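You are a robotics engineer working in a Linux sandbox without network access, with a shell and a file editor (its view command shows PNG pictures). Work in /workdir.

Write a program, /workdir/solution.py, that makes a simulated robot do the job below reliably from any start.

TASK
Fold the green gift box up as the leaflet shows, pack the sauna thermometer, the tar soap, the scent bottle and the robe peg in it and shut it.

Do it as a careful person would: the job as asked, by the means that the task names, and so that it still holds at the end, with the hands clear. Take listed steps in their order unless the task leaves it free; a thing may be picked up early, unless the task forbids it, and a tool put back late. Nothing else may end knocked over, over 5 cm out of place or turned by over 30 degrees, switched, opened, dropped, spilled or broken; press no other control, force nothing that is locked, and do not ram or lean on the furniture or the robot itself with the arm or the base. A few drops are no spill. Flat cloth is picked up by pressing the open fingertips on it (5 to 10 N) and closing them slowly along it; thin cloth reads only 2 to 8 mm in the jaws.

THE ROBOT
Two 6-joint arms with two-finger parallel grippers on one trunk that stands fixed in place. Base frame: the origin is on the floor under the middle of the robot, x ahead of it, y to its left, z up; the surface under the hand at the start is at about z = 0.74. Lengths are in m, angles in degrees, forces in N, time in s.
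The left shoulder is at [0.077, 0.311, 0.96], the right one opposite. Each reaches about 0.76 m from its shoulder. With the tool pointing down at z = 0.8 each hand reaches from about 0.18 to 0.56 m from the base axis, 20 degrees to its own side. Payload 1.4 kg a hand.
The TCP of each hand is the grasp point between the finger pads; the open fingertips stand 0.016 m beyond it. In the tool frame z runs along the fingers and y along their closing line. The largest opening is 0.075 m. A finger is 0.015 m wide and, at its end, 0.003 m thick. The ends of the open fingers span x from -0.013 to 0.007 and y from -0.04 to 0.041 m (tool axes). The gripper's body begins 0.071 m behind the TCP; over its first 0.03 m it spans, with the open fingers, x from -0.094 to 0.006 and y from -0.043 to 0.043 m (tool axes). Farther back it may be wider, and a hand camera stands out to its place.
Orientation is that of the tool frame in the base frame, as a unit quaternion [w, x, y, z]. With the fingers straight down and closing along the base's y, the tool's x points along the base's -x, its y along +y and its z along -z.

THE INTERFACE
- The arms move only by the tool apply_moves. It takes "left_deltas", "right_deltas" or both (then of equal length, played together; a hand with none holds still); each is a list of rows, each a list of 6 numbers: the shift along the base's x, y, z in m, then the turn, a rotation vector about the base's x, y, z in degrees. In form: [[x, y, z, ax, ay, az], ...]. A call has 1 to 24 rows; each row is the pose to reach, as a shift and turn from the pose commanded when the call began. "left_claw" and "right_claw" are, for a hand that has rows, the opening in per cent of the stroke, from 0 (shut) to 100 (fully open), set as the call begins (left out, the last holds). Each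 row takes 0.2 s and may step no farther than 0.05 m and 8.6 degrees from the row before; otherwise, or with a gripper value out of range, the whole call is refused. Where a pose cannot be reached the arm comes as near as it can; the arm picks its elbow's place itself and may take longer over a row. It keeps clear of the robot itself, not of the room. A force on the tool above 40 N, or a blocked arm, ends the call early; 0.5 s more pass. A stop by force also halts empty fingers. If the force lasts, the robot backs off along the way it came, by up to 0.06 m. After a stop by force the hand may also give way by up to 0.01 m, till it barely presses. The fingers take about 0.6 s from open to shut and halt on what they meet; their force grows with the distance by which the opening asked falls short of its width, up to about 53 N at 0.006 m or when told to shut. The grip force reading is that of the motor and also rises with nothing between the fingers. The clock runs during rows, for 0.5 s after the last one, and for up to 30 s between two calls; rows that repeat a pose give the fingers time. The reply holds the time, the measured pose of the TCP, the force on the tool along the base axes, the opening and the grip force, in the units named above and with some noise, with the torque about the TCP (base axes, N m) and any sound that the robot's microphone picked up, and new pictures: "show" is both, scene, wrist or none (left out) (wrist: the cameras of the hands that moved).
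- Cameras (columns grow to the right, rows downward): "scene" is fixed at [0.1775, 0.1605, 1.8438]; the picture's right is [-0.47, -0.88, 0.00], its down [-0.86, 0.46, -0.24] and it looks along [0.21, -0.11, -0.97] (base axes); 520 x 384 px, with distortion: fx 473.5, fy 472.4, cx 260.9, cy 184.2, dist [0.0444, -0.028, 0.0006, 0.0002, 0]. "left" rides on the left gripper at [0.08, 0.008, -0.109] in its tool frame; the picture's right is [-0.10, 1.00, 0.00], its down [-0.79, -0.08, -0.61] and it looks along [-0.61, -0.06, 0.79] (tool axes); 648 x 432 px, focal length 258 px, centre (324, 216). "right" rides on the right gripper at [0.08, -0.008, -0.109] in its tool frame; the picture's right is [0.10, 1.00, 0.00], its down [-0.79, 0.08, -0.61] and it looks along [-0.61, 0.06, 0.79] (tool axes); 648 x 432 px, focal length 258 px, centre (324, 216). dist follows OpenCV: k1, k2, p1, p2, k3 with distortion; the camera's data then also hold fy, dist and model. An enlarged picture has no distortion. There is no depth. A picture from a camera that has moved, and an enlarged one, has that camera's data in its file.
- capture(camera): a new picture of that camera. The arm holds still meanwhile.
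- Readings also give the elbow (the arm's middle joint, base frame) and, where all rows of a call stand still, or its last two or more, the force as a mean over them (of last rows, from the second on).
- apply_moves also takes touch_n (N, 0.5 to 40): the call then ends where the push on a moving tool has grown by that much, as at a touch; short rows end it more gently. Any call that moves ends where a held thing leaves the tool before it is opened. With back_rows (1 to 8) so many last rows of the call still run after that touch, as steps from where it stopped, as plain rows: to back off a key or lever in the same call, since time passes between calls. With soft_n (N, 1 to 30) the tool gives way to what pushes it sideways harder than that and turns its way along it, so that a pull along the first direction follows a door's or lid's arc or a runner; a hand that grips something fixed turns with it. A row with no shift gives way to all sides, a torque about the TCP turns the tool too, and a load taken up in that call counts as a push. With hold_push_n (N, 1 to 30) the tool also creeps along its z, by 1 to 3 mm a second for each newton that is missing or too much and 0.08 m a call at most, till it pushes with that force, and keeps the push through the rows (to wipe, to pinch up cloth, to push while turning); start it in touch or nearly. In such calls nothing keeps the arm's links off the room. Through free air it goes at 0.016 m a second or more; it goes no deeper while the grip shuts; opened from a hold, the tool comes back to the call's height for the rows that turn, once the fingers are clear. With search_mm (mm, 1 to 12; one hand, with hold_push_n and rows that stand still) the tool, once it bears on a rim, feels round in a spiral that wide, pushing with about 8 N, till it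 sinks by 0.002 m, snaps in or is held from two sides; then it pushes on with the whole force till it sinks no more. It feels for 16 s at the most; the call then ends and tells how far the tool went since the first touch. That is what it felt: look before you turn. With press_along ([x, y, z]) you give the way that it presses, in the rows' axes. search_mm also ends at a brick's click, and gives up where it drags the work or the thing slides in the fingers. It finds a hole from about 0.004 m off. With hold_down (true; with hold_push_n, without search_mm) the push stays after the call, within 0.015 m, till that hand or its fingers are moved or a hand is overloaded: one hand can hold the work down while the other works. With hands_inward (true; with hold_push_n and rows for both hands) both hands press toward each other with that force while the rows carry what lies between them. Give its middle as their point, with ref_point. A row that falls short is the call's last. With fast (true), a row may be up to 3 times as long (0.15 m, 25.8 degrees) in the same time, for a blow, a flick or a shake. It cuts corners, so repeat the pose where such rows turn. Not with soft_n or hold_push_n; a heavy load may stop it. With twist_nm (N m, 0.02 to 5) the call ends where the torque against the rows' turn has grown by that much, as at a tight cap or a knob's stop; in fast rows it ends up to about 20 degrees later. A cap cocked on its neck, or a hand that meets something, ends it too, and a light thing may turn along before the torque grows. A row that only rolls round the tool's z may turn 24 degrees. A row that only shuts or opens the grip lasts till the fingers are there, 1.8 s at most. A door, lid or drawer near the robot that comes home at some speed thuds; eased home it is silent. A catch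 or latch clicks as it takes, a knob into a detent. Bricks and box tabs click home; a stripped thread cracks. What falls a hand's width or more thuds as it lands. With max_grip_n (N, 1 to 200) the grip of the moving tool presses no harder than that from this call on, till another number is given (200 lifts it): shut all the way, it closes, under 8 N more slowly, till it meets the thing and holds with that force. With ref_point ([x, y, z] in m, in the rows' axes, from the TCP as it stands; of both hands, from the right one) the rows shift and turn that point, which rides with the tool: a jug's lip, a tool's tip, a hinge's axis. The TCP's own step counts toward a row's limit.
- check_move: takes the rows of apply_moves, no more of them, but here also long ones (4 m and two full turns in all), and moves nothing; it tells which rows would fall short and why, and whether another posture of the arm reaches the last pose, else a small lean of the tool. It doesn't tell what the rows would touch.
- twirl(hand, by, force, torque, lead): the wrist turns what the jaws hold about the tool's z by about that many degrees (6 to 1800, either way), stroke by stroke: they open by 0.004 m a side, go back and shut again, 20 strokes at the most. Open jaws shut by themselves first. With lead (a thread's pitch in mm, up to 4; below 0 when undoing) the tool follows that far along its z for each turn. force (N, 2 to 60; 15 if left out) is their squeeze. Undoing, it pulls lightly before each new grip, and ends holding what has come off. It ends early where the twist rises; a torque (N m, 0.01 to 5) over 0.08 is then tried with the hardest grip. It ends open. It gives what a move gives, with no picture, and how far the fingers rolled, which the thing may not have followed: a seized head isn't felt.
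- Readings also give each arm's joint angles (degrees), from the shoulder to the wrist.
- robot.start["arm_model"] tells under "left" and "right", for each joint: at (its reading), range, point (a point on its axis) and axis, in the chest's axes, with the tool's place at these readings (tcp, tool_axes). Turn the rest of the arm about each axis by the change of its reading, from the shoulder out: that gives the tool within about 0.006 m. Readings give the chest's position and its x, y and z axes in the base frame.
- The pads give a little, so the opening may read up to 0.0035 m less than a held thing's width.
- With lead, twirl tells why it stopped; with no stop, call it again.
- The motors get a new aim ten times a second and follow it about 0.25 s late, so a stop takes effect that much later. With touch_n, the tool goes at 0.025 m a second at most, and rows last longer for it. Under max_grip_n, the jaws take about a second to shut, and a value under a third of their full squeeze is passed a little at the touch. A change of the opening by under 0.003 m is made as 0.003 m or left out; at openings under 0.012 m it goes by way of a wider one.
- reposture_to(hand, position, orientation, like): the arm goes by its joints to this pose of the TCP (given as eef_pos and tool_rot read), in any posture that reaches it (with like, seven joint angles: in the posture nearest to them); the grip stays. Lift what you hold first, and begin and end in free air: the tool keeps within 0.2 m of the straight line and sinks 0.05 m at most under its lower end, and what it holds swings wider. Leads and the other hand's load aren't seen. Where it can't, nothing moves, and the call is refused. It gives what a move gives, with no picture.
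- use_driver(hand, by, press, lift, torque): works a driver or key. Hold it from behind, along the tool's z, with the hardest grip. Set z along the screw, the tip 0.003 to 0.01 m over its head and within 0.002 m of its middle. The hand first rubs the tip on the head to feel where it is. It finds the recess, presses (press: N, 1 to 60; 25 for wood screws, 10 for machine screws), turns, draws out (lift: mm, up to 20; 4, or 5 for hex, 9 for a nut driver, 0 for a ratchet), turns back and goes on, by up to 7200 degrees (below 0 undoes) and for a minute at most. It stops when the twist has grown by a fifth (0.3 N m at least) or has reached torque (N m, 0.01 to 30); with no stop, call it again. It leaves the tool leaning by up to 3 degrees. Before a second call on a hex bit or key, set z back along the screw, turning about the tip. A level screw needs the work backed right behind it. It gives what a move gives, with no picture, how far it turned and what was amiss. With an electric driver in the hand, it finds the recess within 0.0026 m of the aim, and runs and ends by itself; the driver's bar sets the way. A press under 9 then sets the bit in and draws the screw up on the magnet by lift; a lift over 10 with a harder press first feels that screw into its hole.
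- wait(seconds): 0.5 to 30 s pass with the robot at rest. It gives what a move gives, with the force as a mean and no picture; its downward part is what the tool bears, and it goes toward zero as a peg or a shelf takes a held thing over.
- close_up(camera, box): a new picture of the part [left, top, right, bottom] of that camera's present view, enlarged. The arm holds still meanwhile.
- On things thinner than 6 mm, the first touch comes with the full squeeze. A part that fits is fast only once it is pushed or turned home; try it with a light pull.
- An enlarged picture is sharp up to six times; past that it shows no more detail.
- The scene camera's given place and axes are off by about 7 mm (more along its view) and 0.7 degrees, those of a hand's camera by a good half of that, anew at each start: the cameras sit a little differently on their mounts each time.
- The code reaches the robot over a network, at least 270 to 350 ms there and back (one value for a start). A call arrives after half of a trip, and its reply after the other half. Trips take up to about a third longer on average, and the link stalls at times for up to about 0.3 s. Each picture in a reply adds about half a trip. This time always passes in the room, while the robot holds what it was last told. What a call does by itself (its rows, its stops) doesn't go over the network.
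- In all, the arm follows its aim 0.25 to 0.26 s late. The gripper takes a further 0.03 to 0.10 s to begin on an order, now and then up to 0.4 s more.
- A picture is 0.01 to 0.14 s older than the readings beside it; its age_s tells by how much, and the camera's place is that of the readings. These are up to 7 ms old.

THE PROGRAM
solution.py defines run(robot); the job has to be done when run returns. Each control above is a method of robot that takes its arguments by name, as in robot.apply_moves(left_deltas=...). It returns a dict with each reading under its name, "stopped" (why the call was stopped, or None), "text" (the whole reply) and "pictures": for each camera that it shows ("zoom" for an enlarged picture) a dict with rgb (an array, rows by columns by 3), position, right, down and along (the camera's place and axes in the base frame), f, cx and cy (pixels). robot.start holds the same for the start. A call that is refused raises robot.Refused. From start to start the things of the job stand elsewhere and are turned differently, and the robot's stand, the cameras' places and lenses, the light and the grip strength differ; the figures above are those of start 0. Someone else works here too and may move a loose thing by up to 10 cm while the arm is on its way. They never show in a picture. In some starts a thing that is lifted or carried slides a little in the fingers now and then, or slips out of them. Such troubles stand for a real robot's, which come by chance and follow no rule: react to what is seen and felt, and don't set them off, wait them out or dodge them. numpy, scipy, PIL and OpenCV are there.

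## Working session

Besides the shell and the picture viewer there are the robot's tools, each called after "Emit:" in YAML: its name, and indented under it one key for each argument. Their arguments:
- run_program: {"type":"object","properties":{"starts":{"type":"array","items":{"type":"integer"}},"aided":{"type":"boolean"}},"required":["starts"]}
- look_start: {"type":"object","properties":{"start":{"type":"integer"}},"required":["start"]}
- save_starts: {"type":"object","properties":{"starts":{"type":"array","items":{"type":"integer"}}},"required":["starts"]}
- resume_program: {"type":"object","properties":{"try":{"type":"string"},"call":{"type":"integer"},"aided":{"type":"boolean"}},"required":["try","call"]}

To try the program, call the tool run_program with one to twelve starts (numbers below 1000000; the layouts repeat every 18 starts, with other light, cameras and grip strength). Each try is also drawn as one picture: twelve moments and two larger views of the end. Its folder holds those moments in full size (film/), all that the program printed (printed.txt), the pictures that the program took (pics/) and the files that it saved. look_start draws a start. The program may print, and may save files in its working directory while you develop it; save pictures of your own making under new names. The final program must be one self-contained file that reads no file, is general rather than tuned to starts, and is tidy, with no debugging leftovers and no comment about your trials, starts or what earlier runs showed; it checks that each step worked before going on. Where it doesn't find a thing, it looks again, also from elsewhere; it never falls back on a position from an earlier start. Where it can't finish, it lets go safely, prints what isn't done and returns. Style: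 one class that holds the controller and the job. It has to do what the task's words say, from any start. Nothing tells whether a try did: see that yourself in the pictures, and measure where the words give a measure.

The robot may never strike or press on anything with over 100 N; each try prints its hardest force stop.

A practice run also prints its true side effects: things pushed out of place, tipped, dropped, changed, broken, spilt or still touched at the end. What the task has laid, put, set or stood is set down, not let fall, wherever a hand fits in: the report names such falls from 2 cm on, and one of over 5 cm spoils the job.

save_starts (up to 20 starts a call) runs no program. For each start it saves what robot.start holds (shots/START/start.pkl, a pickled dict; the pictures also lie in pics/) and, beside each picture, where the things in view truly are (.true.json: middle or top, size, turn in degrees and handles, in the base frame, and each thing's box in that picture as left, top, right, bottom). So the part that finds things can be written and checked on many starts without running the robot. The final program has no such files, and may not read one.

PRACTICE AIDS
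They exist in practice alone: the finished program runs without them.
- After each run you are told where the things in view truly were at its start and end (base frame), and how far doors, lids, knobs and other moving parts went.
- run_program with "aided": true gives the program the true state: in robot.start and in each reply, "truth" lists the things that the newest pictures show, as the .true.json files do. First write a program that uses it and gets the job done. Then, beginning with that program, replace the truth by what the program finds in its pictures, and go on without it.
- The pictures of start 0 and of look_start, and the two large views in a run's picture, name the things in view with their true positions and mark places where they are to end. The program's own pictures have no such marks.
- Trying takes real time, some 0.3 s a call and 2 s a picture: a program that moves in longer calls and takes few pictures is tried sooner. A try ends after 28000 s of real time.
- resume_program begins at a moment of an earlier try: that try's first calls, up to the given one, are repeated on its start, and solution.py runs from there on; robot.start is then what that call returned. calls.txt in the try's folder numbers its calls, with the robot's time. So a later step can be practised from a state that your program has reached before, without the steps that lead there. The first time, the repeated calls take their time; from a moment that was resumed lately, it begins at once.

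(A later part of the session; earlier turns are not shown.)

```bash
cd /workdir; cat src/60_lid.py src/70_job.py; cat dev/har.py
```

```text
    # ------------------------------------------------------------------ the lid

    @staticmethod
    def on_lid(back, lid, along, gap):
        """A spot off the lid's outer face with the back wall and the lid at these angles, and the way in."""
        frame = panel_frames({'back wall': back, 'lid': lid})['lid']
        return apply(frame, [0, PANELS['lid'].pivot[1] + along, -gap]), frame[:3, 2]

    def at_lid(self, place, tilt, force):
        return pushing(self.over_box(place, 0, tilt, 90), self.box[:3, :3] @ force)

    def behind_lid(self, back, lid, tilt=20, force=2, down=0, gap=.002):
        """An aim that pushes on the lid's outer face near its end."""
        place, inward = self.on_lid(back, lid, .132, gap)
        return self.at_lid(place, tilt, inward * force - Z * down)

    def raise_lid(self):
        """Gives the back wall its first fold: the right hand lifts the flap while the left holds the front wall."""
        def swing(back, force=0, flap=None):
            flap = flap or np.interp(back, (0, 65), (80, 58))
            frame = panel_frames({'back wall': back, 'flap': flap})['flap']
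            return self.at_lid(apply(frame, [0, PANELS['flap'].pivot[1] + .013, CARD / 2]), 90 - back - flap,
                               rotation(X * back) @ [0, force, force])

        self.place_box('lid')
        wall = self.wall_grip('front wall')
        self.approach({L: wall, R: swing(0)[0]}, {L: .028, R: .05})
        self.move({L: [wall], R: [shift(*self.box[:3, 1] * .005) @ swing(0)[0]]}, step=.02)
        self.go(L, wall, jaw=0, grip=200, hold=2)
        self.go(R, swing(0), jaw=0, grip=20, hold=2)
        self.go(R, swing(3, 1.5), *(swing(back, 2) for back in (10, 20, 35, 50, 65)), step=.025, hold=3)
        self.go(R, swing(50, 1), swing(38, 0, 58), swing(30, 0, 58), step=.025)
        rest = swing(30, 0, 58)[0]
        self.go(R, rest, rest, rest, lifted(rest, .05), shift(*self.box[:3, :3] @ [0, .06, .06]) @ rest, jaw=.04, grip=200)
        self.go(L, wall, wall, wall, lifted(wall, .06), jaw=.0225, step=.02)
        self.angles['back wall'] = 30

    def shut_lid(self):
        """Lowers the lid with the right hand and tucks its flap behind the front wall with the left."""
        def span(lid, force=3.5, brace=0, along=.0635, tilt=None):
            place, inward = self.on_lid(90, lid, along, .001)
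            tilt = tilt or np.degrees(np.arccos((.0835 - place[1]) / STROKE))
            return pushing(self.over_box(place, 0, tilt, 90) @ shift(0, -STROKE / 2, 0),
                           self.box[:3, :3] @ (inward * force - Y * brace), apply(self.box, place))

        def before(y, z):
            return self.over_box([0, y, z], 0, 50, -90)

        def tuck(lid, flap, force=0, along=.031, gap=0):
            frame = panel_frames({'back wall': 90, 'lid': lid, 'flap': flap})['flap']
            return pushing(before(*apply(frame, [0, PANELS['flap'].pivot[1] + along, -CARD / 2 - gap])[1:]),
                           self.box[:3, :3] @ [0, force, -.2 * force])

        behind, back, lid = self.behind_lid, self.angles['back wall'], self.angles['lid']
        tilt = np.interp(back + lid, (20, 80), (45, 20))
        start = [shift(*self.box[:3, 1] * gap) @ behind(back, lid, tilt)[0] for gap in (.1, .07, .045)]
        brace = self.over_box([0, -.083, .045], 0, 40, -90) @ shift(0, -.006, 0)
        self.approach({L: brace @ shift(0, 0, -.025), R: start[0]}, {L: .012, R: 0})
        self.move({L: [brace @ shift(0, 0, -.025), brace], R: start[1:]})
        self.go(L, pushing(brace, [0, -3, -10]), ramp=5)
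        stops = [(40, 0, 38, 1), (55, 3, 28, 1), (70, 5, 20, 1.5), (85, 10, 20, 2, .7)] + [(90, lid, 20, 2, .7) for lid in (20, 32, 44, 56)]
        self.go(R, *(behind(*stop) for stop in stops if sum(stop[:2]) > min(back + lid, 130)))
        self.go(R, span(50, 2, along=.11, tilt=30), jaw=STROKE, step=.03)
        self.go(R, span(50, tilt=35), step=.01)
        self.go(L, brace, brace @ shift(0, 0, -.03), jaw=.018, ramp=5)
        self.go(L, before(-.125, .095), jaw=0)
        self.go(R, span(60), span(68), hold=1)
        self.angles.update({'back wall': 90, 'lid': 67})
        self.measure([self.photo(L)], ['lid', 'flap'])
        lid, flap = self.angles['lid'], self.angles['flap']
        self.go(L, tuck(lid, flap - 4, gap=.012), tuck(lid, flap - 4, 1), step=.008)
        for stops in (((65, 3), (80, 5)), ((95, 6.5), (112, 7.5))):
            self.move({L: [tuck(lid, *stop) for stop in stops], R: [span(68, brace=force) for _, force in stops]},
                      step=.005, hold=2)
        self.move({L: [tuck(75, 110, 7.5, .027), tuck(81, 105, 7, .018)], R: [span(76, 5, 7), span(83, 6, 6)]},
                  step=.004, hold=1)
        self.move({L: [tuck(81, 100, 0, .018), before(-.1, .07), before(-.14, .1)], R: [span(84, 6)]}, ramp=4)
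        self.go(R, span(88, 8), span(90, 12), hold=2, ramp=3)
        self.go(R, span(90, 0), span(80, 0), shift(*self.box[:3, :3] @ [0, .14, .1]) @ span(80, 0)[0])
        self.angles.update({'back wall': 90, 'lid': 92, 'flap': 88})

    def close_lid(self):
        def act():
            if self.angles['back wall'] + self.angles['lid'] < 15:
                return self.raise_lid()
            return self.shut_lid()

        self.loose = ['back wall', 'lid', 'flap']
        self.achieve('the lid is not shut', act, lambda: self.angles['back wall'] + self.angles['lid'] > 175, tries=6)

    # ------------------------------------------------------------------ the job

    def achieve(self, failure, act, done, tries=5, look=True):
        """Acts and looks again till something is done; with no failure named, the job goes on without it."""
        for _ in range(tries):
            if done():
                return
            try:
                act()
            except RuntimeError as trouble:
                self.note(trouble)
                self.let_go()
            if look:
                self.observe()
        if failure and not done():
            raise Unfinished(failure)

    def note(self, trouble):
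        print('Trying again:', trouble)

    def locate_blank(self):
        for further in (False, True, False):
            self.overview = self.survey(further)
            self.box = self.find_blank(self.overview)
            if self.box is not None:
                self.leaflet = self.find_leaflet(self.overview)
                return
        raise Unfinished('the flat box is nowhere to be seen')

    def look_around(self):
        """Finds the blank, calibrates the arms on it, and maps the table."""
        self.locate_blank()
        if self.box[1, 1] > 0:
            self.leaflet = None
            self.set_up_arms(mirrored=True)
            self.let_go()
            self.locate_blank()
        chance = np.random.default_rng(0)
        for last in (False, False, True):
            self.park(L, R)
            photos = [photo for hand in SIDE for photo in self.blank_photos(hand, 10, chance)]
            agreeing = [self.calibrate(photos, most) for most in (60, 30, 8)]
            if agreeing[-1] >= 17 or last:
                break
            self.locate_blank()
        self.first_box, self.leaflet = self.box, self.find_leaflet(self.overview)
        survey, self.overview = self.overview, self.overview + photos
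        self.room = self.map_table(self.overview)
        self.search(list(THINGS), survey)
        self.stations = {name: self.plan_station(*station) for name, station in STATIONS.items()}

    def steps(self):
        return [self.look_around, self.clear_table, self.observe,
                partial(self.fold_edge, 'far side'), partial(self.fold_edge, 'near side'), self.fold_ears,
                self.fold_front,
                partial(self.fold_edge, 'far wing'), partial(self.fold_edge, 'near wing'), partial(self.fold_edge, 'flap'),
                partial(self.place_box, 'lid'), *(partial(self.pack, name) for name in THINGS),
                self.close_lid]

    def run(self):
        try:
            for step in self.steps():
                step()
            self.park(L, R)
        except (Unfinished, RuntimeError, self.robot.Refused) as trouble:
            self.let_go()
            print('The job is not finished:', trouble)
"""development harness: logging, truth, checkpoints"""
import sys, pickle, time, os, traceback
sys.path.insert(0,'/workdir/dev')
from sol import *
np.set_printoptions(precision=4,suppress=True,linewidth=200,formatter={'int':str})
TN={'front wall':'front wall','wall top':'wall top','inner wall':'inner wall','back wall':'back wall','lid':'lid','lid flap':'flap'}
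for a,b in (('right','near'),('left','far')):
    for k in ('side','front ear','back ear'): TN[f'{a} {k}']=f'{b} {k}'
    TN[f'{a} lid wing']=f'{b} wing'
def short(k): return 'front' if k=='front wall' else ''.join(w[0] for w in k.split()) if ' ' in k else k
class Wrap:
    def __init__(s,robot): s._r=robot; s.n=0; s.start=robot.start; s.Refused=robot.Refused; s.truth={}; s.fresh=set(); s.f=open('log.txt','w'); s.t=robot.start.get('t',0); s.note(robot.start)
    def note(s,r):
        T=r.get('truth') or []
        if T: s.fresh=set()
        for t in T: k=t['name'].replace('green gift box ',''); s.truth[k]=t; s.fresh.add(k)
        s.t=r.get('t',s.t)
    def log(s,*a): print(f'[{s.n} {s.t:.0f}s]',*a,file=s.f,flush=True)
    def __getattr__(s,k):
        f=getattr(s._r,k)
        def g(**a):
            s.n+=1; r=f(**a); s.note(r)
            if k in('apply_moves','wait','reposture_to'):
                ex=[l for l in r['text'].split('\n') if not l.startswith(('t:','left_','right_','chest','left joints','right joints','stops so far'))]
                if ex: s.log('TEXT',ex,'rows',len(a.get('left_deltas',a.get('right_deltas',[]))),where())
            return r
        return g
def where(): return '>'.join(f'{f.name}:{f.lineno}' for f in traceback.extract_stack() if f.filename.endswith('sol.py') and f.name not in('send','move','go','run','attempt'))
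class Dev(BoxPacker):
    def __init__(s,robot,src=None):
        w=Wrap(robot); s.shots=[]; s.W=np.eye(4)
        if src:
            d=pickle.load(open(f'/workdir/runs/{src}.pkl','rb')); w.n=d.pop('_n'); t=d.pop('_truth'); t.update(w.truth); w.truth=t
            s.__dict__.update(d); s.robot=w
        else: super().__init__(w)
    def log(s,*a): s.robot.log(*a)
    def mark(s,tag):
        d={k:v for k,v in s.__dict__.items() if k not in('robot','shots')}; d['_n']=s.robot.n; d['_truth']=s.robot.truth
        d['reply']={k:v for k,v in s.reply.items() if k!='pictures'}
        pickle.dump(d,open(tag+'.pkl','wb')); s.log('MARK',tag)
    def tangles(s):
        o={}
        for k,v in TN.items():
            if s.mirrored: v=v.replace('near','@').replace('far','near').replace('@','far')
            if k in s.robot.truth: o[v]=s.robot.truth[k]['now']
        return o
    def tbox(s,raw=False):
        T=s.robot.truth; b=T['green gift box']; ang={v:T[k]['now'] for k,v in TN.items() if k in T}; F=panel_frames(ang)
        P=[[0,0]];Q=[b['centre'][:2]]; B=on_table(*b['centre'][:2],b['yaw'])
        for k,v in TN.items():
            if k in s.robot.fresh and 'ear' not in k and 'wing' not in k:
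                P.append(apply(F[v],PANELS[v].pivot)[:2]); Q.append(T[k]['pivot'][:2])
        if len(P)>2:
            P=np.array(P);Q=np.array(Q); p=P-P.mean(0);q=Q-Q.mean(0); a=heading([(p*q).sum(),(p[:,0]*q[:,1]-p[:,1]*q[:,0]).sum()])
            B=on_table(*(Q.mean(0)-rotation(Z*a)[:2,:2]@P.mean(0)),a)
        if s.mirrored: B=MIRROR@B@np.diag([-1.,1,1,1])
        return B if raw else s.W@B
    def tthing(s,k):
        t=s.robot.truth[k]; T=pose(rotation(Z*t['yaw']),t['centre'])
        return s.W@s.flip@T@s.flip
    def align(s): s.W=s.box@inverse(s.tbox(True)); s.log('align',s.W[:2,3]*1000,round(heading(s.W[:,0]),2))
    def photo(s,hand):
        p=super().photo(hand); aided=bool(s.robot.truth)
        s.shots.append(dict(hand=hand,rgb=np.clip(p.rgb+.5,0,255).astype(np.uint8),posture=p.posture,where=where(),n=s.robot.n,cam=s.camera(p),box=s.box,angles=dict(s.angles),loose=list(s.loose),
            goal=s.goal(hand),tip=s.tip(hand),dq=p.posture[0]+s.arms[hand].offset-s.arms[hand].joints,lean=s.arms[hand].lean,width=s.arms[hand].width,
            **(dict(tbox=s.tbox(True),tangles=s.tangles(),truth=dict(s.robot.truth),fresh=set(s.robot.fresh)) if aided else {})))
        return p
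    USE_TRUTH=False
    def state(s,a=None):
        a=a or s.tangles(); B=s.tbox()
        return f"box {B[0,3]:.3f},{B[1,3]:.3f},{heading(B[:,0])%360:.0f} "+' '.join(f'{short(k)}={v:.0f}' for k,v in a.items() if abs(v)>.5)
    def trace(s,tag):
        if s.robot.truth: s.log(tag,s.state(),'e',*[((s.tip(h)-s.goal(h))[:3,3]@s.box[:3,:3]*1000).round().astype(int) for h in (L,R)])
    watch=None
    def send(s,paths,options):
        try: super().send(paths,options)
        finally:
            if s.watch and s.robot.truth and 'travel' not in where():
                a=s.tangles(); B=s.tbox(); w=where().split('>'); w=[x for x in w if not x.startswith(('go_front','step','<lambda','achieve','hold_down','lift_off'))][-1]
                s.log(w[:4]+w.split(':')[1][-2:],' '.join(f'{a.get(k,0):.0f}' for k in s.watch),'b',(inverse(s.box)@B)[:2,3].__mul__(1000).round().astype(int),*[f"{h[0]}{((s.tip(h)-s.goal(h))[:3,3]@s.box[:3,:3]*1000).round().astype(int)}w{s.arms[h].width*1000:.0f}" for h in paths])
    def note(s,t): s.log('TROUBLE',t,'|','>'.join(f'{f.name}:{f.lineno}' for f in traceback.extract_tb(t.__traceback__)))
    def calibrate(s,photos,most):
        r=super().calibrate(photos,most); e=np.sort(s.last_errors); s.log('cal',len(e),r,e[[len(e)//2,-2,-1]].round(1))
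        if s.robot.truth: s.align()
        return r
    clicks=0; loose=[]
    def measure(s,photos,names):
        before=s.box; super().measure(photos,names); aided=bool(s.robot.truth)
        if not aided:
            if names!=(): s.log('seen',f"{s.box[0,3]:.3f},{s.box[1,3]:.3f},{heading(s.box[:,0])%360:.0f}",' '.join(f'{short(k)}={v:.0f}' for k,v in s.angles.items() if k in names))
            return
        d=inverse(s.tbox())@s.box; a=s.tangles(); e=f'{d[0,3]*1000:.0f},{d[1,3]*1000:.0f},{heading(d[:,0]):.1f}'
        if names==():
            if np.linalg.norm(d[:2,3])>.004: s.log('check err',e)
            if s.USE_TRUTH: s.box=s.tbox()
            return
        last=getattr(s,'shown',{}); s.shown=a; B=s.tbox()
        s.log(f'seen {B[0,3]:.3f},{B[1,3]:.3f},{heading(B[:,0])%360:.0f} e{e}',' '.join(f'{short(k)}={v:.0f}'+(f'({s.angles[k]-v:+.0f})' if abs(s.angles[k]-v)>2.5 else '') for k,v in a.items() if k in names and (abs(v-last.get(k,0))>2 or abs(s.angles[k]-v)>3.5)))
        if s.USE_TRUTH: s.box=s.tbox(); s.angles.update(a)
    def find_thing(s,name,photos,around=None):
        F=super().find_thing(name,photos,around); e=''
        if F is not None and name in s.robot.truth: d=inverse(s.tthing(name))@F; e=f"err {d[0,3]*1000:.0f},{d[1,3]*1000:.0f},{heading(d[:,0]):.0f} at {F[0,3]:.2f},{F[1,3]:.2f} tilt {s.robot.truth[name]['tilt']}"
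        s.log('thing',name[-6:],len(photos),f'{s.last_score:.2f}',e); return F
    def play(s,last=99,first=None):
        first=getattr(s,'step',0) if first is None else first
        for i,step in enumerate(s.steps()):
            if first<=i<=last: s.step=i; step(); s.step=i+1; s.mark(f's{i}')
    def save(s):
        s.mark('end')
        for x in s.shots: x['rgb']=cv2.imencode('.png',x['rgb'])[1]
        pickle.dump(s.shots,open('shots.pkl','wb'))
def load(run,tag='end'):
    d=pickle.load(open(f'/workdir/runs/{run}/{tag}.pkl','rb')); b=Dev.__new__(Dev); b.__dict__.update(d)
    S=pickle.load(open(f'/workdir/runs/{run}/shots.pkl','rb'))
    for x in S: x['rgb']=cv2.imdecode(x['rgb'],1).astype(np.float32)
    return b,[SimpleNamespace(**x) for x in S]
def source(robot):
    import glob,re
    t=robot.start['t']
    if t<1: return None
    for f in sorted(glob.glob('/workdir/runs/*/log.txt'))[::-1]:
        for m in list(re.finditer(r'^\[\d+ (\d+)s\] MARK (\w+)',open(f).read(),re.M))[::-1]:
            if abs(int(m[1])-t)<3:
                p=f[14:-7]+m[2]; r=pickle.load(open(f'/workdir/runs/{p}.pkl','rb'))['reply']
                if all(np.abs(np.subtract(r[k],robot.start[k])).max()<.002 for k in('left_eef_pos','right_eef_pos')): return p
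    raise Exception('no checkpoint')
def guarded(robot,job,src=None,cls=Dev):
    src=src or source(robot)
    b=cls(robot,src)
    try: job(b)
    except Exception: b.log(traceback.format_exc()); print(traceback.format_exc().split('\n')[-2])
    finally: b.save()
```

```bash
cd /workdir; cat src/30_see.py src/35_things.py; tail -12 src/10_head.py
```

```text
    # ------------------------------------------------------------------ seeing the box

    @staticmethod
    def drawn(view, angles):
        """The mask of the box's green faces in a picture; view is the box frame in the camera's frame."""
        mask, frames = np.zeros((432, 648), np.uint8), list(panel_frames(angles).values())[1:]
        for number in np.argsort([frame[2] @ [*face.mean(0), 1] for frame, (face, _) in zip(frames, POLYGONS)]):
            frame, (face, cuts) = view @ frames[number], POLYGONS[number]
            for corners, colour in ((cuts, 0), (face[None] + Z * CARD * (frame[:3, 2] @ frame[:3, 3] < 0), 1)):
                pixels = np.clip(project(apply(frame, corners)) - .5, -4000, 4000) * 8
                cv2.fillPoly(mask, pixels.astype(np.int32), colour, shift=3)
        return mask

    @staticmethod
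    def rim_pixels(view, angles, numbers, points):
        """Pixels of points on numbered panels, on the faces that are turned to the camera."""
        frames = (view @ np.array(list(panel_frames(angles).values())[1:]))[numbers]
        facing = (frames[:, :3, 2] * frames[:, :3, 3]).sum(1, keepdims=True) < 0
        return project((frames[:, :3, :3] @ (points + facing * Z * CARD)[..., None])[..., 0] + frames[:, :3, 3])

    def outline(self, view, angles):
        """The rim points that lie on the box's outline in a picture, their pixels and outward normals."""
        mask, pixels = self.drawn(view, angles), self.rim_pixels(view, angles, RIM_PANEL, RIM)
        way = self.rim_pixels(view, angles, RIM_PANEL, RIM + RIM_WAY * .001) - pixels
        normals = way[:, ::-1] * [1, -1] / (np.linalg.norm(way, axis=1, keepdims=True) + 1e-9)
        steps = np.array([2.5, 4, 6])[:, None] * normals[:, None]
        ahead, behind = (~sample(mask, pixels[:, None] + sign * steps).any(1) for sign in (1, -1))
        normals[behind] *= -1
        keep = (ahead != behind) & in_picture(pixels) & (np.linalg.norm(way, axis=1) > .15)
        return RIM_PANEL[keep], RIM[keep], pixels[keep], normals[keep]

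    @staticmethod
    def edge_strengths(photo, pixels, normals, steps):
        """How sharply green card gives way to table at each step along the normals."""
        if not hasattr(photo, 'green'):
            photo.green = cv2.GaussianBlur(greenness(photo.rgb), (0, 0), .7)
            photo.red = cv2.GaussianBlur(photo.rgb[..., 0] - photo.rgb[..., 1], (0, 0), .6)
        spots = pixels[:, None] + normals[:, None] * steps[:, None]
        out = normals[:, None]
        rise = sample(photo.red, spots + out) - sample(photo.red, spots - out)
        card = sample(photo.green, spots - 3 * out) > .06
        table = sample(photo.green, spots + 3 * out) < -.02
        return rise * (card & table & in_picture(spots + 3 * out, 1))

    def fit(self, photos, scene, spread, most):
        """Fits the box's outline to photos.

        scene maps the unknowns, which are zero to within spread, to the box frame in each camera's frame
        and to the creases' angles. The outline may be off by most pixels. Gives the unknowns, their
        covariance and the number of points that fit.
        """
        values = np.zeros(len(spread))
        for reach in (reach for reach in (60, 45, 30, 20, 12, 8, 5, 3, 3) if reach <= most):
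            views, angles = scene(values)
            matches, expected = [], 0
            for photo, view in zip(photos, views):
                numbers, points, pixels, normals = self.outline(view, angles)
                steps = np.arange(-reach, reach + .1, .5)
                strength = (self.edge_strengths(photo, pixels, normals, steps) if len(points)
                            else np.zeros((0, len(steps))))
                best = np.clip(strength.argmax(1), 1, len(steps) - 2)
                low, peak, high = (strength[np.arange(len(best)), best + index] for index in (-1, 0, 1))
                offset = steps[best] + np.clip((low - high) / np.minimum(low - 2 * peak + high, -1e-6), -1, 1) / 4
                matches.append([part[peak > 8] for part in (numbers, points, pixels + normals * offset[:, None],
                                                            normals)])

            def misses(guess):
                views, angles = scene(guess)
                return np.concatenate([((target - self.rim_pixels(view, angles, numbers, points)) * normals).sum(1)
                                       for view, (numbers, points, target, normals) in zip(views, matches)])

            miss = misses(values)
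            slopes = np.array([(miss - misses(values + step)) * 100 for step in np.diag(spread) / 100]).T
            for _ in range(4):
                weight = 1 / (1 + (miss / max(.6, reach / 5)) ** 2)
                normal = slopes.T @ (slopes * weight[:, None]) + np.eye(len(spread))
                values = values + spread * np.linalg.solve(normal, slopes.T @ (weight * miss) - values / spread)
                miss = misses(values)
        return values, np.linalg.inv(normal) * np.outer(spread, spread), int((np.abs(miss) < 1).sum())

    def fit_blank(self, photo, box, most=60):
        """Finds the flat blank in the camera's own frame; gives the number of points that fit."""
        guess = inverse(self.camera(photo)) @ box

        def scene(values):
            return [pose(rotation(values[3:]), values[:3]) @ guess], {}

        values, photo.doubt, count = self.fit([photo], scene, np.repeat([.02, 6], 3), most)
        photo.view = scene(values)[0][0]
        return count

    def from_above(self, photo, image, height=0):
        """An image of a photo's size laid out on the table, and which cells it shows."""
        points = apply(inverse(self.camera(photo)), GRID + Z * height)
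        pixels = np.clip(project(points), -99, 999)
        free = sample(self.unhidden(photo), pixels) > 0
        return sample(image, pixels), in_picture(pixels) & free & (points[..., 2] > .05)

    def unhidden(self, photo):
        """The mask of the pixels that the hand's own gripper leaves free."""
        if not hasattr(photo, 'free'):
            photo.free = np.ones((432, 648), np.uint8)
            photo.free[305:, 185:490] = 0
            for side in (-1, 1):
                finger = [(x, side * (photo.width / 2 + y), TIP[2, 3] - depth)
                          for depth, thick in ((-.003, .006), (.03, .014), (.05, .024), (.075, .03))
                          for x in (.009, -.009 - 1.2 * depth) for y in (-.003, thick)]
                corners = project(apply(inverse(self.arms[photo.hand].mount), finger))
                cv2.fillConvexPoly(photo.free, cv2.convexHull(corners.astype(np.int32)), 0)
        return photo.free

    def share(self, photos, colour, height=0):
        """For each cell, in what share of the photos it shows a colour, and in how many it is seen."""
        votes = views = 0
        for photo in photos:
            green, warm = greenness(photo.rgb), warmth(photo.rgb)
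            shows = {'green': green > .08, 'white': (np.abs(green) < .08) & (warm < .075),
                     'table': (green < -.015) & (green > -.13) & (warm > .085)}[colour]
            shows, seen = self.from_above(photo, shows.astype(np.float32), height)
            votes, views = votes + shows * seen, views + seen
        return (votes / (views + .5)).astype(np.float32), views

    def find_leaflet(self, photos):
        """The leaflet's frame, or None."""
        rows = [(self.share(photos, colour, apply(LEAFLET_LEAN, [0, 0, up])[2])[0],
                 apply(LEAFLET_LEAN, [[0, y, up] for y in places]) + X * ahead)
                for (ahead, up), colour, places in LEAFLET_ROWS]
        found, best = None, .4 * sum(len(points) for _, points in rows)
        for yaw in np.arange(-90, 91, 1.5):
            score = 0
            for image, points in rows:
                for down, right in apply(pose(rotation(Z * yaw)), points)[:, :2] / CELL:
                    score = score + cv2.warpAffine(image, np.array([[1, 0, -right], [0, 1, -down]]), (400, 250))
            if score.max() > best:
                found, best = on_table(*GRID.reshape(-1, 3)[score.argmax(), :2], yaw) @ LEAFLET_LEAN, score.max()
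        return found

    def map_table(self, photos):
        """For each cell, how far it is from anything that is neither table nor the blank."""
        share, views = self.share(photos, 'table')
        blank = cv2.dilate(self.footprint(self.first_box, {}), np.ones((7, 7)))
        table = ndimage.binary_closing((share * (views + .5) > .6) | (blank > 0), iterations=2)
        labels = ndimage.label(ndimage.binary_opening(table, iterations=3))[0]
        table = labels == labels[cells(self.first_box[:3, 3])]
        if self.leaflet is not None:
            behind = apply(LEAFLET_LEAN @ inverse(self.leaflet), GRID)
            table &= (behind[..., 0] < 0) | (np.abs(behind[..., 1]) > LEAFLET[1, 1])
        return ndimage.distance_transform_edt(np.pad(ndimage.binary_fill_holes(table), 1))[1:-1, 1:-1] * CELL

    @staticmethod
    def footprint(box, angles, names=PANELS):
        """The cells of the table that these panels cover."""
        mask = np.zeros(GRID.shape[:2], np.uint8)
        frames = panel_frames(angles)
        for name in names:
            corners = apply(box @ frames[name], np.pad(PANELS[name].outline, ((0, 0), (0, 1))))
            cv2.fillPoly(mask, [np.round((corners - GRID[0, 0])[:, 1::-1] / CELL).astype(np.int32)], 1)
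        return mask

    def survey(self, further=False):
        """Photos of the whole table from both hands; further ones are taken from elsewhere."""
        stops = (((.2, .5, 70, 0), (.14, .54, 115, 0), (.45, .52, 20, 25), (.42, .3, -10, 30), (.34, .14, -50, 10))
                 if further else ((.27, .2, 0, 0), (.36, .2, 0, 22), (.38, .45, 10, 16), (.26, .47, 60, 0)))
        photos = []
        for x, y, yaw, tilt in stops:
            goals = {hand: tool([x, y * side, TABLE + .26], yaw * side, tilt, yaw * side) for hand, side in SIDE.items()}
            goals = {hand: goal if self.reaches(hand, goal) else self.rest(hand) for hand, goal in goals.items()}
            self.travel(goals, {L: 0, R: 0}, hold=2)
            photos += [self.photo(L), self.photo(R)]
        return photos

    def find_blank(self, photos):
        """The flat blank's pose, or None."""
        evidence = np.sign(self.share(photos, 'green')[0] - self.share(photos, 'table')[0])
        scores = []
        for yaw in range(0, 360, 4):
            mask = self.footprint(on_table(*GRID[125, 200, :2], yaw), {})[35:216, 110:291]
            score = cv2.filter2D(evidence, -1, 2. * mask - cv2.dilate(mask, np.ones((9, 9))))
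            scores.append((score.max() / mask.sum(), yaw, GRID.reshape(-1, 3)[score.argmax()]))
        best = max(scores, key=lambda entry: entry[0])
        other = max((entry for entry in scores if abs((entry[1] - best[1]) % 360 - 180) < 30),
                    key=lambda entry: entry[0])
        found, most = None, 150
        for _, yaw, place in (best, other):
            counts = [self.fit_blank(photo, on_table(*place[:2], yaw)) for photo in photos[:4]]
            if sum(counts) > most:
                most, photo = sum(counts), photos[np.argmax(counts)]
                box = self.camera(photo) @ photo.view
                found = on_table(*box[:2, 3], heading(box[:, 0]))
        return found

    # ------------------------------------------------------------------ calibration

    def sight_fingertips(self, hand):
        """Notes the directions in which the hand's camera sees its open fingertips."""
        arm = self.arms[hand]
        picture = self.robot.close_up(camera=arm.name, box=[216, 130, 432, 274])['pictures']['zoom']
        image = cv2.GaussianBlur(self.straightened(hand, picture), (0, 0), .75)
        centre = np.array([image.shape[1] - picture['cx'] if self.mirrored else picture['cx'], picture['cy']])
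        zoom = picture['f'] / FOCAL
        arm.apexes = np.array([(APEX + Y * arm.width / 2) * [1, side, 1] for side in (-1, 1)])
        arm.sights = []
        for column, row in centre + (project(apply(inverse(arm.mount), arm.apexes)) - CENTRE) * zoom:
            left, top = int(max(0, column - 24 * zoom)), int(max(0, row - 24 * zoom))
            window = image[top:int(row + 34 * zoom), left:int(column + 24 * zoom)]
            grey = (np.abs(greenness(window)) < .09) & (window[..., 1] < 1.45 * arm.white[1] + 12)
            labels = ndimage.label(ndimage.binary_opening(grey, np.ones((3, 3))))[0]
            rows, columns = np.nonzero(labels == np.bincount(labels[-1], labels[-1] > 0).argmax())
            apex = [left + columns[rows < rows.min() + 2.5 * zoom].mean() + .5, top + rows.min()]
            arm.sights.append((apex - centre) / zoom + CENTRE)

    def blank_photos(self, hand, count, chance):
        """Photos of the flat blank from varied postures of one arm."""
        photos, side = [], SIDE[hand]
        spots = (tool(apply(self.box, [0, y, .07]), -60 * side, tilt, -60 * side)
                 for tilt in (0, 20, 40) for y in (.07, .15, 0, .22, -.05, .28))
        self.travel({hand: next((spot for spot in spots if self.reaches(hand, spot, .03)), self.rest(hand))},
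                    {hand: STROKE}, hold=2)
        self.sight_fingertips(hand)
        for _ in range(3000):
            place = apply(self.box, chance.uniform([-.13, -.12, .07], [.13, .22, .13]))
            goal = tool(place, chance.uniform(-135, 45) * side, chance.uniform(0, 35), chance.uniform(0, 360))
            if place[1] * side < -.12 or not self.reaches(hand, goal, .035):
                continue
            view = inverse(goal @ inverse(TIP) @ self.arms[hand].mount) @ self.box
            pixels = self.outline(view, {})[2]
            if (pixels[:, 1] < 230).sum() < 170:
                continue
            self.travel({hand: goal}, {hand: 0}, hold=2)
            photos.append(self.photo(hand))
            if len(photos) == count:
                break
        self.park(hand)
        return photos

    def calibrate(self, photos, most):
        """Finds the joints' offsets, the cameras' mounts, the arms' bases and the blank's pose.

        Gives how many of the photos then agree.
        """
        box = self.box
        photos = [photo for photo in photos if self.fit_blank(photo, box, most) > 80]
        spread = np.r_[np.tile(np.repeat([2.5, .0045, .45, .005], [6, 3, 3, 3]), 2), .05, .05, 10]
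        least = np.diag(np.repeat([.0005, .09], 3) ** 2)
        whiten = [np.linalg.inv(np.linalg.cholesky(.3 * photo.doubt + least)) for photo in photos]

        def misses(scaled):
            values = scaled * spread
            self.box = box @ pose(rotation(Z * values[32]), (*values[30:32], 0))
            parts = [scaled]
            for hand, own in ((L, values[:15]), (R, values[15:30])):
                arm = self.arms[hand]
                arm.joints = arm.joints + own[:6] - arm.offset
                arm.offset, arm.base = own[:6], shift(*own[12:])
                arm.mount = MOUNT[hand] @ pose(rotation(own[9:12]), own[6:9])
                parts.append((project(apply(inverse(arm.mount), arm.apexes)) - arm.sights).ravel() / .26)
            for photo, weights in zip(photos, whiten):
                error = photo.view @ inverse(self.box) @ self.camera(photo)
                parts.append(weights @ np.r_[error[:3, 3], rotvec(error)])
            return np.concatenate(parts)

        def slopes(scaled):
            return np.array([misses(scaled + step) - misses(scaled - step) for step in np.eye(33) * .01]).T / .02

        best = least_squares(misses, np.zeros(33), slopes, loss='soft_l1', max_nfev=40)
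        self.last_errors = np.abs(misses(best.x)[41:]).reshape(-1, 6).max(1)
        return (self.last_errors < 10).sum()

    # ------------------------------------------------------------------ following the box

    def evidence(self, photo):
        """For each pixel, from 1 for green card to -1 for anything else; grippers count as 0."""
        green = greenness(photo.rgb)
        gripper = (np.abs(green) < .05) & (warmth(photo.rgb) < .04) & (photo.rgb[..., 1] < 1.6 * self.arms[photo.hand].white[1])
        green = np.clip((green - .04) / .06, -1, 1)
        return (green + cv2.dilate(green, cv2.getStructuringElement(cv2.MORPH_CROSS, (3, 3)))) / 2 * self.unhidden(photo) * ~gripper

    def measure(self, photos, names):
        """Notes the box's pose and the angles of the named creases."""
        views = [inverse(self.camera(photo)) @ self.box for photo in photos]
        evidence = list(map(self.evidence, photos))
        first, ways = np.array([0., 0, 0] + [self.angles[name] for name in names]), np.eye(3 + len(names))

        def state(values):
            move = pose(rotation(Z * values[2] / 2.5), (*values[:2] / 1000, 0))
            return move, {**self.angles, **dict(zip(names, values[3:]))}

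        def cover(values):
            move, angles = state(values)
            return (sum(image[self.drawn(view @ move, angles) > 0].sum() for view, image in zip(views, evidence))
                    - 15 * np.sqrt(np.abs(values - first)).sum())

        def climb(values, steps, ways):
            best = cover(values)
            for step, way, sign in product(steps, ways, (1, -1)):
                while (better := cover(values + sign * step * way)) > best:
                    values, best = values + sign * step * way, better
            return values

        def scene(changes):
            move, angles = state(values + changes[:len(values)])
            slips = changes[len(values):].reshape(-1, 6)
            return [pose(rotation(slip[3:]), slip[:3]) @ view @ move for slip, view in zip(slips, views)], angles

        values = first
        for _ in range(2):
            values = climb(values, (24, 12, 6, 3), ways[:3])
            for chain in (*CHAINS, *([name] for name in names)):
                chosen = np.isin(['x', 'y', 'yaw', *names], chain)
                angles = range(-48 * chain[0].endswith('ear'), 126, 6) if chosen.sum() == len(chain) else ()
                values = max([values] + [np.where(chosen, angle, values) for angle in angles], key=cover)
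            values = climb(values, (8, 4, 2), ways)
        spread = np.r_[np.full(len(values), 4.), np.tile(np.repeat([.0007, .15], 3), len(photos))]
        move, self.angles = state(values + self.fit(photos, scene, spread, 8)[0][:len(values)])
        self.box = self.box @ move

    def check_box(self, hand):
        """Makes sure that the box still lies where it was last seen."""
        before = self.box
        self.measure([self.photo(hand)], ())
        if apart(before, self.box)[0] > .008:
            raise RuntimeError('the box has been moved')
        self.box = before

    def observe(self):
        """Looks at the box with both hands and notes its pose and its creases' angles."""
        goals, upright, raised = {}, self.angles['front wall'] > 70, 'lid' in self.loose
        for hand, y in ((L, -.04 if upright and not raised else -.12), (R, .34 if raised else .26)):
            views = (self.over_box([0, y + out * SIDE[hand], up], -yaw * SIDE[hand])
                     for out in (0, .04, -.04) for up in (.17, .14) for yaw in (80, 50))
            goals[hand] = next((view for view in views if self.reaches(hand, view, .02)), self.rest(hand))
        self.travel(goals, {L: STROKE, R: STROKE}, hold=2)
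        self.measure([self.photo(L), self.photo(R)], self.loose)

    # ------------------------------------------------------------------ seeing the things

    def likeness(self, name, photo, guesses, count, blur):
        """How like the thing a photo looks at each guess (x, y, yaw)."""
        model, camera = THINGS[name], self.camera(photo)
        image = cv2.GaussianBlur(photo.tones, (0, 0), .8 * blur * FOCAL / (camera[2, 3] - TABLE))
        known = sample(cv2.GaussianBlur(tones(model.image), (0, 0), blur * 1000), model.points[:count, :2] * 1000 + 70)
        sin, cos = sincos(guesses[:, 2])
        turns = np.array([[cos, sin], [-sin, cos]]).transpose(2, 0, 1) * np.diag(self.flip)[:2, None]
        facing = (model.outward[:count] @ turns @ (camera[:2, 3] - guesses[:, :2])[..., None])[..., 0] > 0
        points = np.dstack([model.points[:count, :2] @ turns + guesses[:, None, :2],
                            TABLE + model.points[:count, 2] * ~facing])
        pixels = np.clip(project(apply(inverse(camera), points)), -99, 999)
        seen = (in_picture(pixels) * sample(self.unhidden(photo), pixels))[..., None].astype(np.float32)
        total = seen.sum(1, keepdims=True) + 1e-6
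        found, known = ((part - (part * seen).sum(1, keepdims=True) / total) * seen
                        for part in (sample(image, pixels), known))
        match = 2 * (found * known).sum((1, 2)) / ((found ** 2 + known ** 2).sum((1, 2)) + .5)
        card, around = sample(photo.card, pixels), model.outward[:count].any(1)
        match += .2 * card[:, around].mean(1) - .7 * np.maximum(card[:, ~around].mean(1) - .1, 0)
        return match * np.minimum(.45 + .7 * seen.mean((1, 2)), 1)

    def spot_thing(self, name, photo, area):
        """The likeness and the guess (x, y, yaw) at which a photo shows the thing best."""
        photo.card = np.float32(greenness(photo.rgb) > .04)
        photo.tones = tones(np.where(photo.card[..., None], WOOD, photo.rgb))
        light = photo.tones[..., 0]
        contrast = cv2.GaussianBlur(np.abs(light - cv2.blur(light, (61, 61))), (0, 0), 7)
        contrast, seen = self.from_above(photo, contrast, .022)
        sight = self.camera(photo)[:3, 3] - GRID
        contrast = (contrast * (seen & area & (sight[..., 2] > .48 * np.linalg.norm(sight, axis=2))))[::2, ::2].ravel()
        if not contrast.any():
            return 0, np.zeros(3)
        places = GRID[::2, ::2, :2].reshape(-1, 2)[np.argsort(-contrast)[:min(1000, np.count_nonzero(contrast))]]
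        turning = not THINGS[name].round
        guesses = np.array([[*place, yaw] for place in places for yaw in range(0, 1 + 359 * turning, 15)])
        scores = self.likeness(name, photo, guesses, 120, .0035)
        steps = (np.array(list(np.ndindex(5, 5, 5))) - 2) * [1, 1, 1500 * turning]
        found = []
        for _ in range(4):
            guess = guesses[scores.argmax()]
            scores[(np.abs(guesses - guess) < [.02, .02, 40]).all(1)] = 0
            for size in (.003, .0015, .0007):
                fine = self.likeness(name, photo, guess + steps * size, None, size + .0005)
                guess = guess + steps[fine.argmax()] * size
            found.append((fine.max(), guess))
        return max(found, key=lambda entry: entry[0])

    def find_thing(self, name, photos, around=None):
        """The thing's pose on the table or around a place, or None."""
        area = self.room > 0 if around is None else np.linalg.norm(GRID - around, axis=2) < .14
        for other, place in self.things.items():
            if other != name and place is not None:
                area &= np.linalg.norm(GRID - place[:3, 3], axis=2) > .03
        scores, guesses = map(np.array, zip(*(self.spot_thing(name, photo, area) for photo in photos)))
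        near = np.linalg.norm(guesses[:, None, :2] - guesses[:, :2], axis=2) < .03
        best = np.argmax(near @ np.maximum(scores - .66, 0) ** 2 + scores / 1000)
        self.last_score = scores[best]
        return on_table(*guesses[best]) if scores[best] > .68 else None

    def search(self, names, photos=None):
        """Notes where these things lie; those that one survey doesn't show are sought in others."""
        photos = photos or self.survey()
        for further in (True, False, None):
            self.things.update({name: self.find_thing(name, photos) for name in names})
            names = [name for name in names if self.things[name] is None]
            if not names or further is None:
                break
            photos = self.survey(further)
            self.overview += photos
            self.room = self.map_table(self.overview)
        if names:
            raise Unfinished(f'the {names[0]} is nowhere to be seen')
# How far a panel is swept over, and where it then comes to rest.
SPRING_BACK = ((80, 102, 130, 153, 160, 172), (38, 53, 76, 89, 96, 104))

# For each ear, the hand that folds it and that hand's pose on the way (ear's angle, yaw, tilt, toward).
EARS = {'near front ear': (L, [(-40, 50, 0, 0), (0, 66, 12, 0), (60, 70, 12, -50), (120, 70, 5, -90)]),
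        'far front ear': (L, [(0, 20, 8, -50), (45, 50, 8, -70), (90, 80, 10, -60), (150, 85, 15, 0)]),
        'near back ear': (R, [(-40, -50, 0, 0), (0, -62, 12, 0), (60, -66, 12, 50), (120, -66, 5, 90)]),
        'far back ear': (R, [(0, -20, 8, 50), (45, -50, 8, 70), (90, -72, 10, 60), (150, -72, 15, 0)])}

# Where each thing lies in the box.
SLOTS = {'sauna thermometer': (-.049, .002), 'tar soap': (.012, .026), 'scent bottle': (.062, .002),
         'robe peg': (.012, -.037)}
```

```bash
cd /workdir; cat src/40_handle.py
```

```text
    # ------------------------------------------------------------------ placing the box

    def over_box(self, place, yaw=0, tilt=0, toward=0):
        """A hand's pose at a place in the box frame; the turns count from the box's far side."""
        return self.box @ tool(place, yaw + 180, tilt, toward + 180)

    def plan_station(self, wish, angles, spot):
        """The pose nearest to the wish at which the box rests on the table and keeps off the leaflet."""
        frames = panel_frames(angles)
        corners = np.vstack([[*spot, 0]] + [apply(frames[name], np.pad(panel.outline, ((0, 0), (0, 1))))
                                            for name, panel in PANELS.items()])
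        props = [(x, y, 0) for x, y in ((.1, .08), (.1, -.08), (-.1, .08), (-.1, -.08), (0, .2), (0, -.17))]

        def cost(change):
            box = on_table(*np.add(wish, change))
            short = max(0, .022 - self.room[cells(apply(box, props))].min())
            if self.leaflet is not None:
                short += max(0, .006 - to_block(apply(inverse(self.leaflet) @ box, corners), *LEAFLET).min())
            return np.linalg.norm([*np.divide(change, (.01, .03, 4)), short / .002])

        changes = (np.array(list(np.ndindex(21, 17, 7))) - [14, 8, 3]) * [.005, .01, 3]
        return on_table(*np.add(wish, min(changes, key=cost)))

    def plan_slide(self, hand, end):
        """A pose in the box frame at which a hand can slide the flat blank to its end pose, or None."""
        halfway = blend(self.box, end, .5)
        for tilt, y, x in product((0, 20, 35), (-.15, -.1, -.04) if hand == L else (.27, .22, .17), (0, -.05, .05)):
            place = apply(halfway, [x, y, CARD + .007 * sincos(tilt)[0]])
            yaw = heading(place - SHOULDER[hand])
            touch = inverse(halfway) @ tool(place, yaw, tilt, yaw)
            if all(self.reaches(hand, box @ touch, .025) and self.room[cells((box @ touch)[:3, 3])] > .015
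                   for box in (self.box, end)):
                return touch
        return None

    def slide_blank(self, target):
        """Slides the flat blank toward a pose under the shut fingertips, of both hands if they reach."""
        distance, angle = apart(self.box, target)
        most = min(1.2, .13 / (distance + .004 * angle))
        for hands, part in product(((L, R), (L,), (R,)), (most, most / 2, most / 4)):
            end = blend(self.box, target, part)
            touches = {hand: self.plan_slide(hand, end) for hand in hands}
            if all(touch is not None for touch in touches.values()):
                break
        else:
            raise RuntimeError('no hand can slide the box')
        starts, ends = ({hand: box @ touch for hand, touch in touches.items()} for box in (self.box, end))
        shifts = {hand: (ends[hand] - starts[hand])[:3, 3] for hand in hands}
        longest = np.linalg.norm(list(shifts.values()), axis=1).max()
        presses = {hand: -Z * (2 + 4 * np.linalg.norm(shifts[hand]) / longest) for hand in hands}
        forces = {hand: presses[hand] + 3.2 * shifts[hand] / longest for hand in hands}
        self.approach(starts, dict.fromkeys(hands, 0))
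        self.move({hand: [lifted(starts[hand], .004), pushing(starts[hand], presses[hand])] for hand in hands},
                  step=.02, ramp=3)
        self.move({hand: [pushing(blend(self.box, end, part) @ touches[hand], forces[hand]) for part in (0, .25, .5, .75, 1)]
                   for hand in hands}, step=.008, turn=3, hold=1)
        self.box = blend(self.box, end, .8)
        self.move({hand: [pushing(aim, presses[hand]), aim, self.raised(hand, aim, .07)] for hand, aim in ends.items()},
                  step=.02)

    def wall_grip(self, name, *where):
        """A hand's pose astride a wall that stands."""
        sin, cos = sincos(self.angles[name])
        return self.pad(self.crease(name, *where), 1, .024 * cos / sin - .003 * (name == 'front wall'), .024, 0, 0)[0]

    def shift_box(self, target):
        """Slides the box toward a pose by one of its walls."""
        walls = ['front wall'] if self.angles['inner wall'] > 75 else [name for name in SIDES_UP if self.angles[name] > 70]
        for part, lean, hand, wall, along, finger in product((1, .5, .25), (0, 17, -17), SIDE, walls, (0, -.045, .045), (1, -1)):
            start, end = self.wall_grip(wall, along, finger, lean), blend(self.box, target, part)
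            stops = [blend(self.box, end, part) @ inverse(self.box) @ start for part in (0, .33, .67, 1)]
            if all(self.reaches(hand, lifted(stop, up), .005) for stop in stops[::3] for up in (0, .04)):
                break
        else:
            raise RuntimeError('no hand can shift the box')
        self.approach({hand: start}, {hand: .03})
        self.go(hand, start)
        self.go(hand, start, jaw=0, grip=25, hold=2)
        self.go(hand, *stops, step=.015, turn=3, hold=1)
        self.box = end
        self.go(hand, stops[-1], stops[-1], jaw=.028, grip=200, hold=2)
        self.go(hand, self.raised(hand, stops[-1], .08), step=.02)

    def place_box(self, station):
        target, act = self.stations[station], self.shift_box if self.angles['far side'] > 70 else self.slide_blank
        self.achieve(None, lambda: act(target), lambda: (np.array(apart(self.box, target)) < (.006, 2.5)).all(), tries=8)

    def approach(self, aims, jaws, height=.07):
        """Brings hands over their aims at the box; a hand with no aim goes aside."""
        self.travel({hand: self.raised(hand, aims[hand], height) if hand in aims else self.rest(hand)
                     for hand in SIDE}, jaws, hold=1)
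        self.check_box(next(iter(aims)))

    # ------------------------------------------------------------------ handling the things

    def packed(self, name):
        x, y, _ = apply(inverse(self.box), self.things[name][:3, 3])
        return abs(x) < .1 and abs(y) < .08 and self.angles['inner wall'] > 60

    def free_room(self, name):
        """For each cell, how much room the thing would have there."""
        room = np.minimum(self.room, ndimage.distance_transform_edt(1 - self.footprint(self.box, self.angles)) * CELL)
        for other, place in self.things.items():
            if other != name:
                room = np.minimum(room, np.linalg.norm(GRID - place[:3, 3], axis=2) - THINGS[other].radius)
        return room - THINGS[name].radius

    def plan_carry(self, name, targets, lift, tilts):
        """The best hand, its pose in the thing's frame, the thing's goal and the lift, or None."""
        model, place, plans = THINGS[name], self.things[name], []
        for tilt, yaw, hand in product(tilts, range(0, 360, 30 if model.round else 180), SIDE):
            def reachable(frame):
                return all(self.reaches(hand, lifted(frame @ grip, up)) for up in (0, lift))

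            grip = tool(model.grip + Z * .007 * abs(sincos(tilt)[0]), yaw, tilt, yaw)
            if np.linalg.norm(place[:3, 3] - SHOULDER[hand]) < .62 and reachable(place):
                twist = np.abs(self.solve(hand, place @ grip) - self.arms[hand].home)[5] / 400
                for cost, spot, turn in targets(hand):
                    goal = pose(rotation(Z * (turn - yaw)), spot)
                    if reachable(goal):
                        plans.append((cost + abs(tilt) / 100 + twist, hand, grip, goal, lift))
                        break
        return min(plans, key=lambda plan: plan[0])[1:] if plans else None

    def plan_pull(self, name):
        """The hand, and its pose on top of a thing that no hand can grip."""
        top = apply(self.things[name], THINGS[name].grip * [2, 0, 0] + Z * THINGS[name].top)
        for tilt, hand, turn in product((20, 0, -20, 30, -35, 40, 50), SIDE, (0, -25, 25, -50, 50)):
            yaw = heading(top - SHOULDER[hand]) + turn
            touch = tool(top + Z * .005 * abs(sincos(tilt)[0]), yaw, tilt, yaw)
            if self.reaches(hand, touch, 0) and self.reaches(hand, lifted(touch, .04), 0):
                return hand, inverse(self.things[name]) @ touch, None, 0
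        raise Unfinished(f'the {name} lies out of reach')

    def pull(self, name, hand, touch):
        """Draws a thing nearer under the shut fingertips."""
        start = self.things[name][:3, 3]
        room = self.free_room(name)

        def cost(end):
            squeeze = np.maximum(.01 - room[cells(np.linspace(start, end, 8)[2:])], 0)
            return abs(np.linalg.norm(end - SHOULDER[hand]) - .42) + 4 * squeeze.mean() + 4 * squeeze[-1]

        ends = [start + rotation(Z * turn) @ X * far for turn in range(0, 360, 15) for far in (.06, .1, .14, .18)]
        end = next(end for end in sorted(ends, key=cost) + [start] if self.reaches(hand, shift(*end - start) @ touch, 0))
        aim, drag = shift(*end - start) @ touch, 1.5 * unit(end - start + Z * 1e-4)
        self.go(hand, lifted(touch, .006), touch, pushing(touch, -4 * Z), jaw=0, ramp=2)
        self.go(hand, pushing(touch, drag - 4 * Z), pushing(aim, drag - 4 * Z), aim, lifted(aim, .04), step=.01)
        self.things[name] = shift(*end - start) @ self.things[name]

    def carry(self, name, hand, grip, goal, lift):
        model, arm = THINGS[name], self.arms[hand]
        start, end = self.things[name] @ grip, goal @ grip
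        self.go(hand, lifted(start, .035), start, jaw=model.width + .026)
        self.go(hand, start, jaw=0, grip=25, hold=3)
        if abs(arm.width - model.width) > .007:
            raise RuntimeError(f'the {name} is not in the fingers')
        self.go(hand, lifted(start, lift))
        self.travel({hand: lifted(end, lift)}, height=end[2, 3] - TABLE + lift, grip=None, step=.025)
        self.things[name] = goal
        self.go(hand, lifted(end, .008), step=.012)
        self.go(hand, pushing(end, -2 * Z), step=.004, hold=1)
        self.go(hand, end, jaw=arm.width + .009, grip=200, hold=2)
        self.go(hand, lifted(end, .03), self.raised(hand, end, .08), step=.012)

    def parking(self, name, hand):
        """Free spots off the box's way for a thing: the cost, the place and the hand's yaw there."""
        reach = np.linalg.norm(GRID - SHOULDER[hand], axis=2)
        cost = (np.linalg.norm(GRID - self.things[name][:3, 3], axis=2) / 4 + 3 * np.maximum(reach - .42, 0)
                + 8 * np.maximum(.05 - self.free_room(name), 0) + 9 * (reach < .27)
                + 9 * ((GRID[..., 0] < .29) & (np.abs(GRID[..., 1]) < .53))
                + 20 * np.maximum(THINGS[name].radius + .055 - self.aside, 0))[::5, ::5].ravel()
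        places = GRID[::5, ::5].reshape(-1, 3)
        return [(cost[index], places[index], heading(places[index] - SHOULDER[hand])) for index in np.argsort(cost)[:25]]

    def bring(self, name, slot=None):
        """Takes a thing to its slot, else to a free spot, else draws it nearer; it is looked at before and after."""
        for _ in range(4):
            place = self.things[name]
            hand, grip, goal, lift = (slot and self.plan_carry(name, slot, .066, (0, 15))
                                      or self.plan_carry(name, cache(partial(self.parking, name)), .042, (0, -15, 15, 30, -30))
                                      or self.plan_pull(name))
            self.travel({hand: self.raised(hand, place @ grip, .09), OTHER[hand]: self.rest(OTHER[hand])},
                        {hand: STROKE}, hold=2)
            self.look_at(name, hand)
            if (np.array(apart(place, self.things[name])) < (.02, 15)).all():
                break
        else:
            raise RuntimeError(f'the {name} is seen in another place each time')
        if goal is None:
            self.pull(name, hand, self.things[name] @ grip)
        else:
            self.carry(name, hand, grip, goal, lift)
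        self.go(hand, self.raised(hand, self.goal(hand), .12), jaw=STROKE, hold=2)
        self.look_at(name, hand)

    def look_at(self, name, hand):
        """Notes where a thing lies that should be under a hand."""
        place = self.find_thing(name, [self.photo(hand)], self.things[name][:3, 3])
        if place is None:
            self.search([name])
        else:
            self.things[name] = place

    def clear_table(self):
        """Moves the things aside that lie where the box will be worked on."""
        boxes = [(blend(self.box, self.stations['far side'], part), {}) for part in (.25, .5, .75)]
        boxes += [(self.stations[station], angles) for station, (_, angles, _) in STATIONS.items()]
        used = np.sum([self.footprint(box, angles) for box, angles in boxes], 0)
        self.aside = ndimage.distance_transform_edt(used == 0) * CELL

        def margin(name):
            return self.aside[cells(self.things[name][:3, 3])] - THINGS[name].radius

        for name in sorted(THINGS, key=margin, reverse=True):
            self.achieve(f'the {name} is in the way', lambda: self.bring(name), lambda: margin(name) > .035, look=False)

    def pack(self, name):
        def slot(hand):
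            yaw = heading(-self.box[:, 0]) - (0 if THINGS[name].round else 90 * SIDE[hand])
            return [(0, apply(self.box, [*SLOTS[name], CARD]), yaw)]

        def done():
            place = inverse(self.box) @ self.things[name]
            askew = 0 if THINGS[name].round else abs(place[0, 0])
            return np.linalg.norm(place[:2, 3] - SLOTS[name]) < .014 and askew < .3

        self.loose = []
        self.achieve(f'the {name} is not packed', lambda: self.bring(name, slot), done)
```

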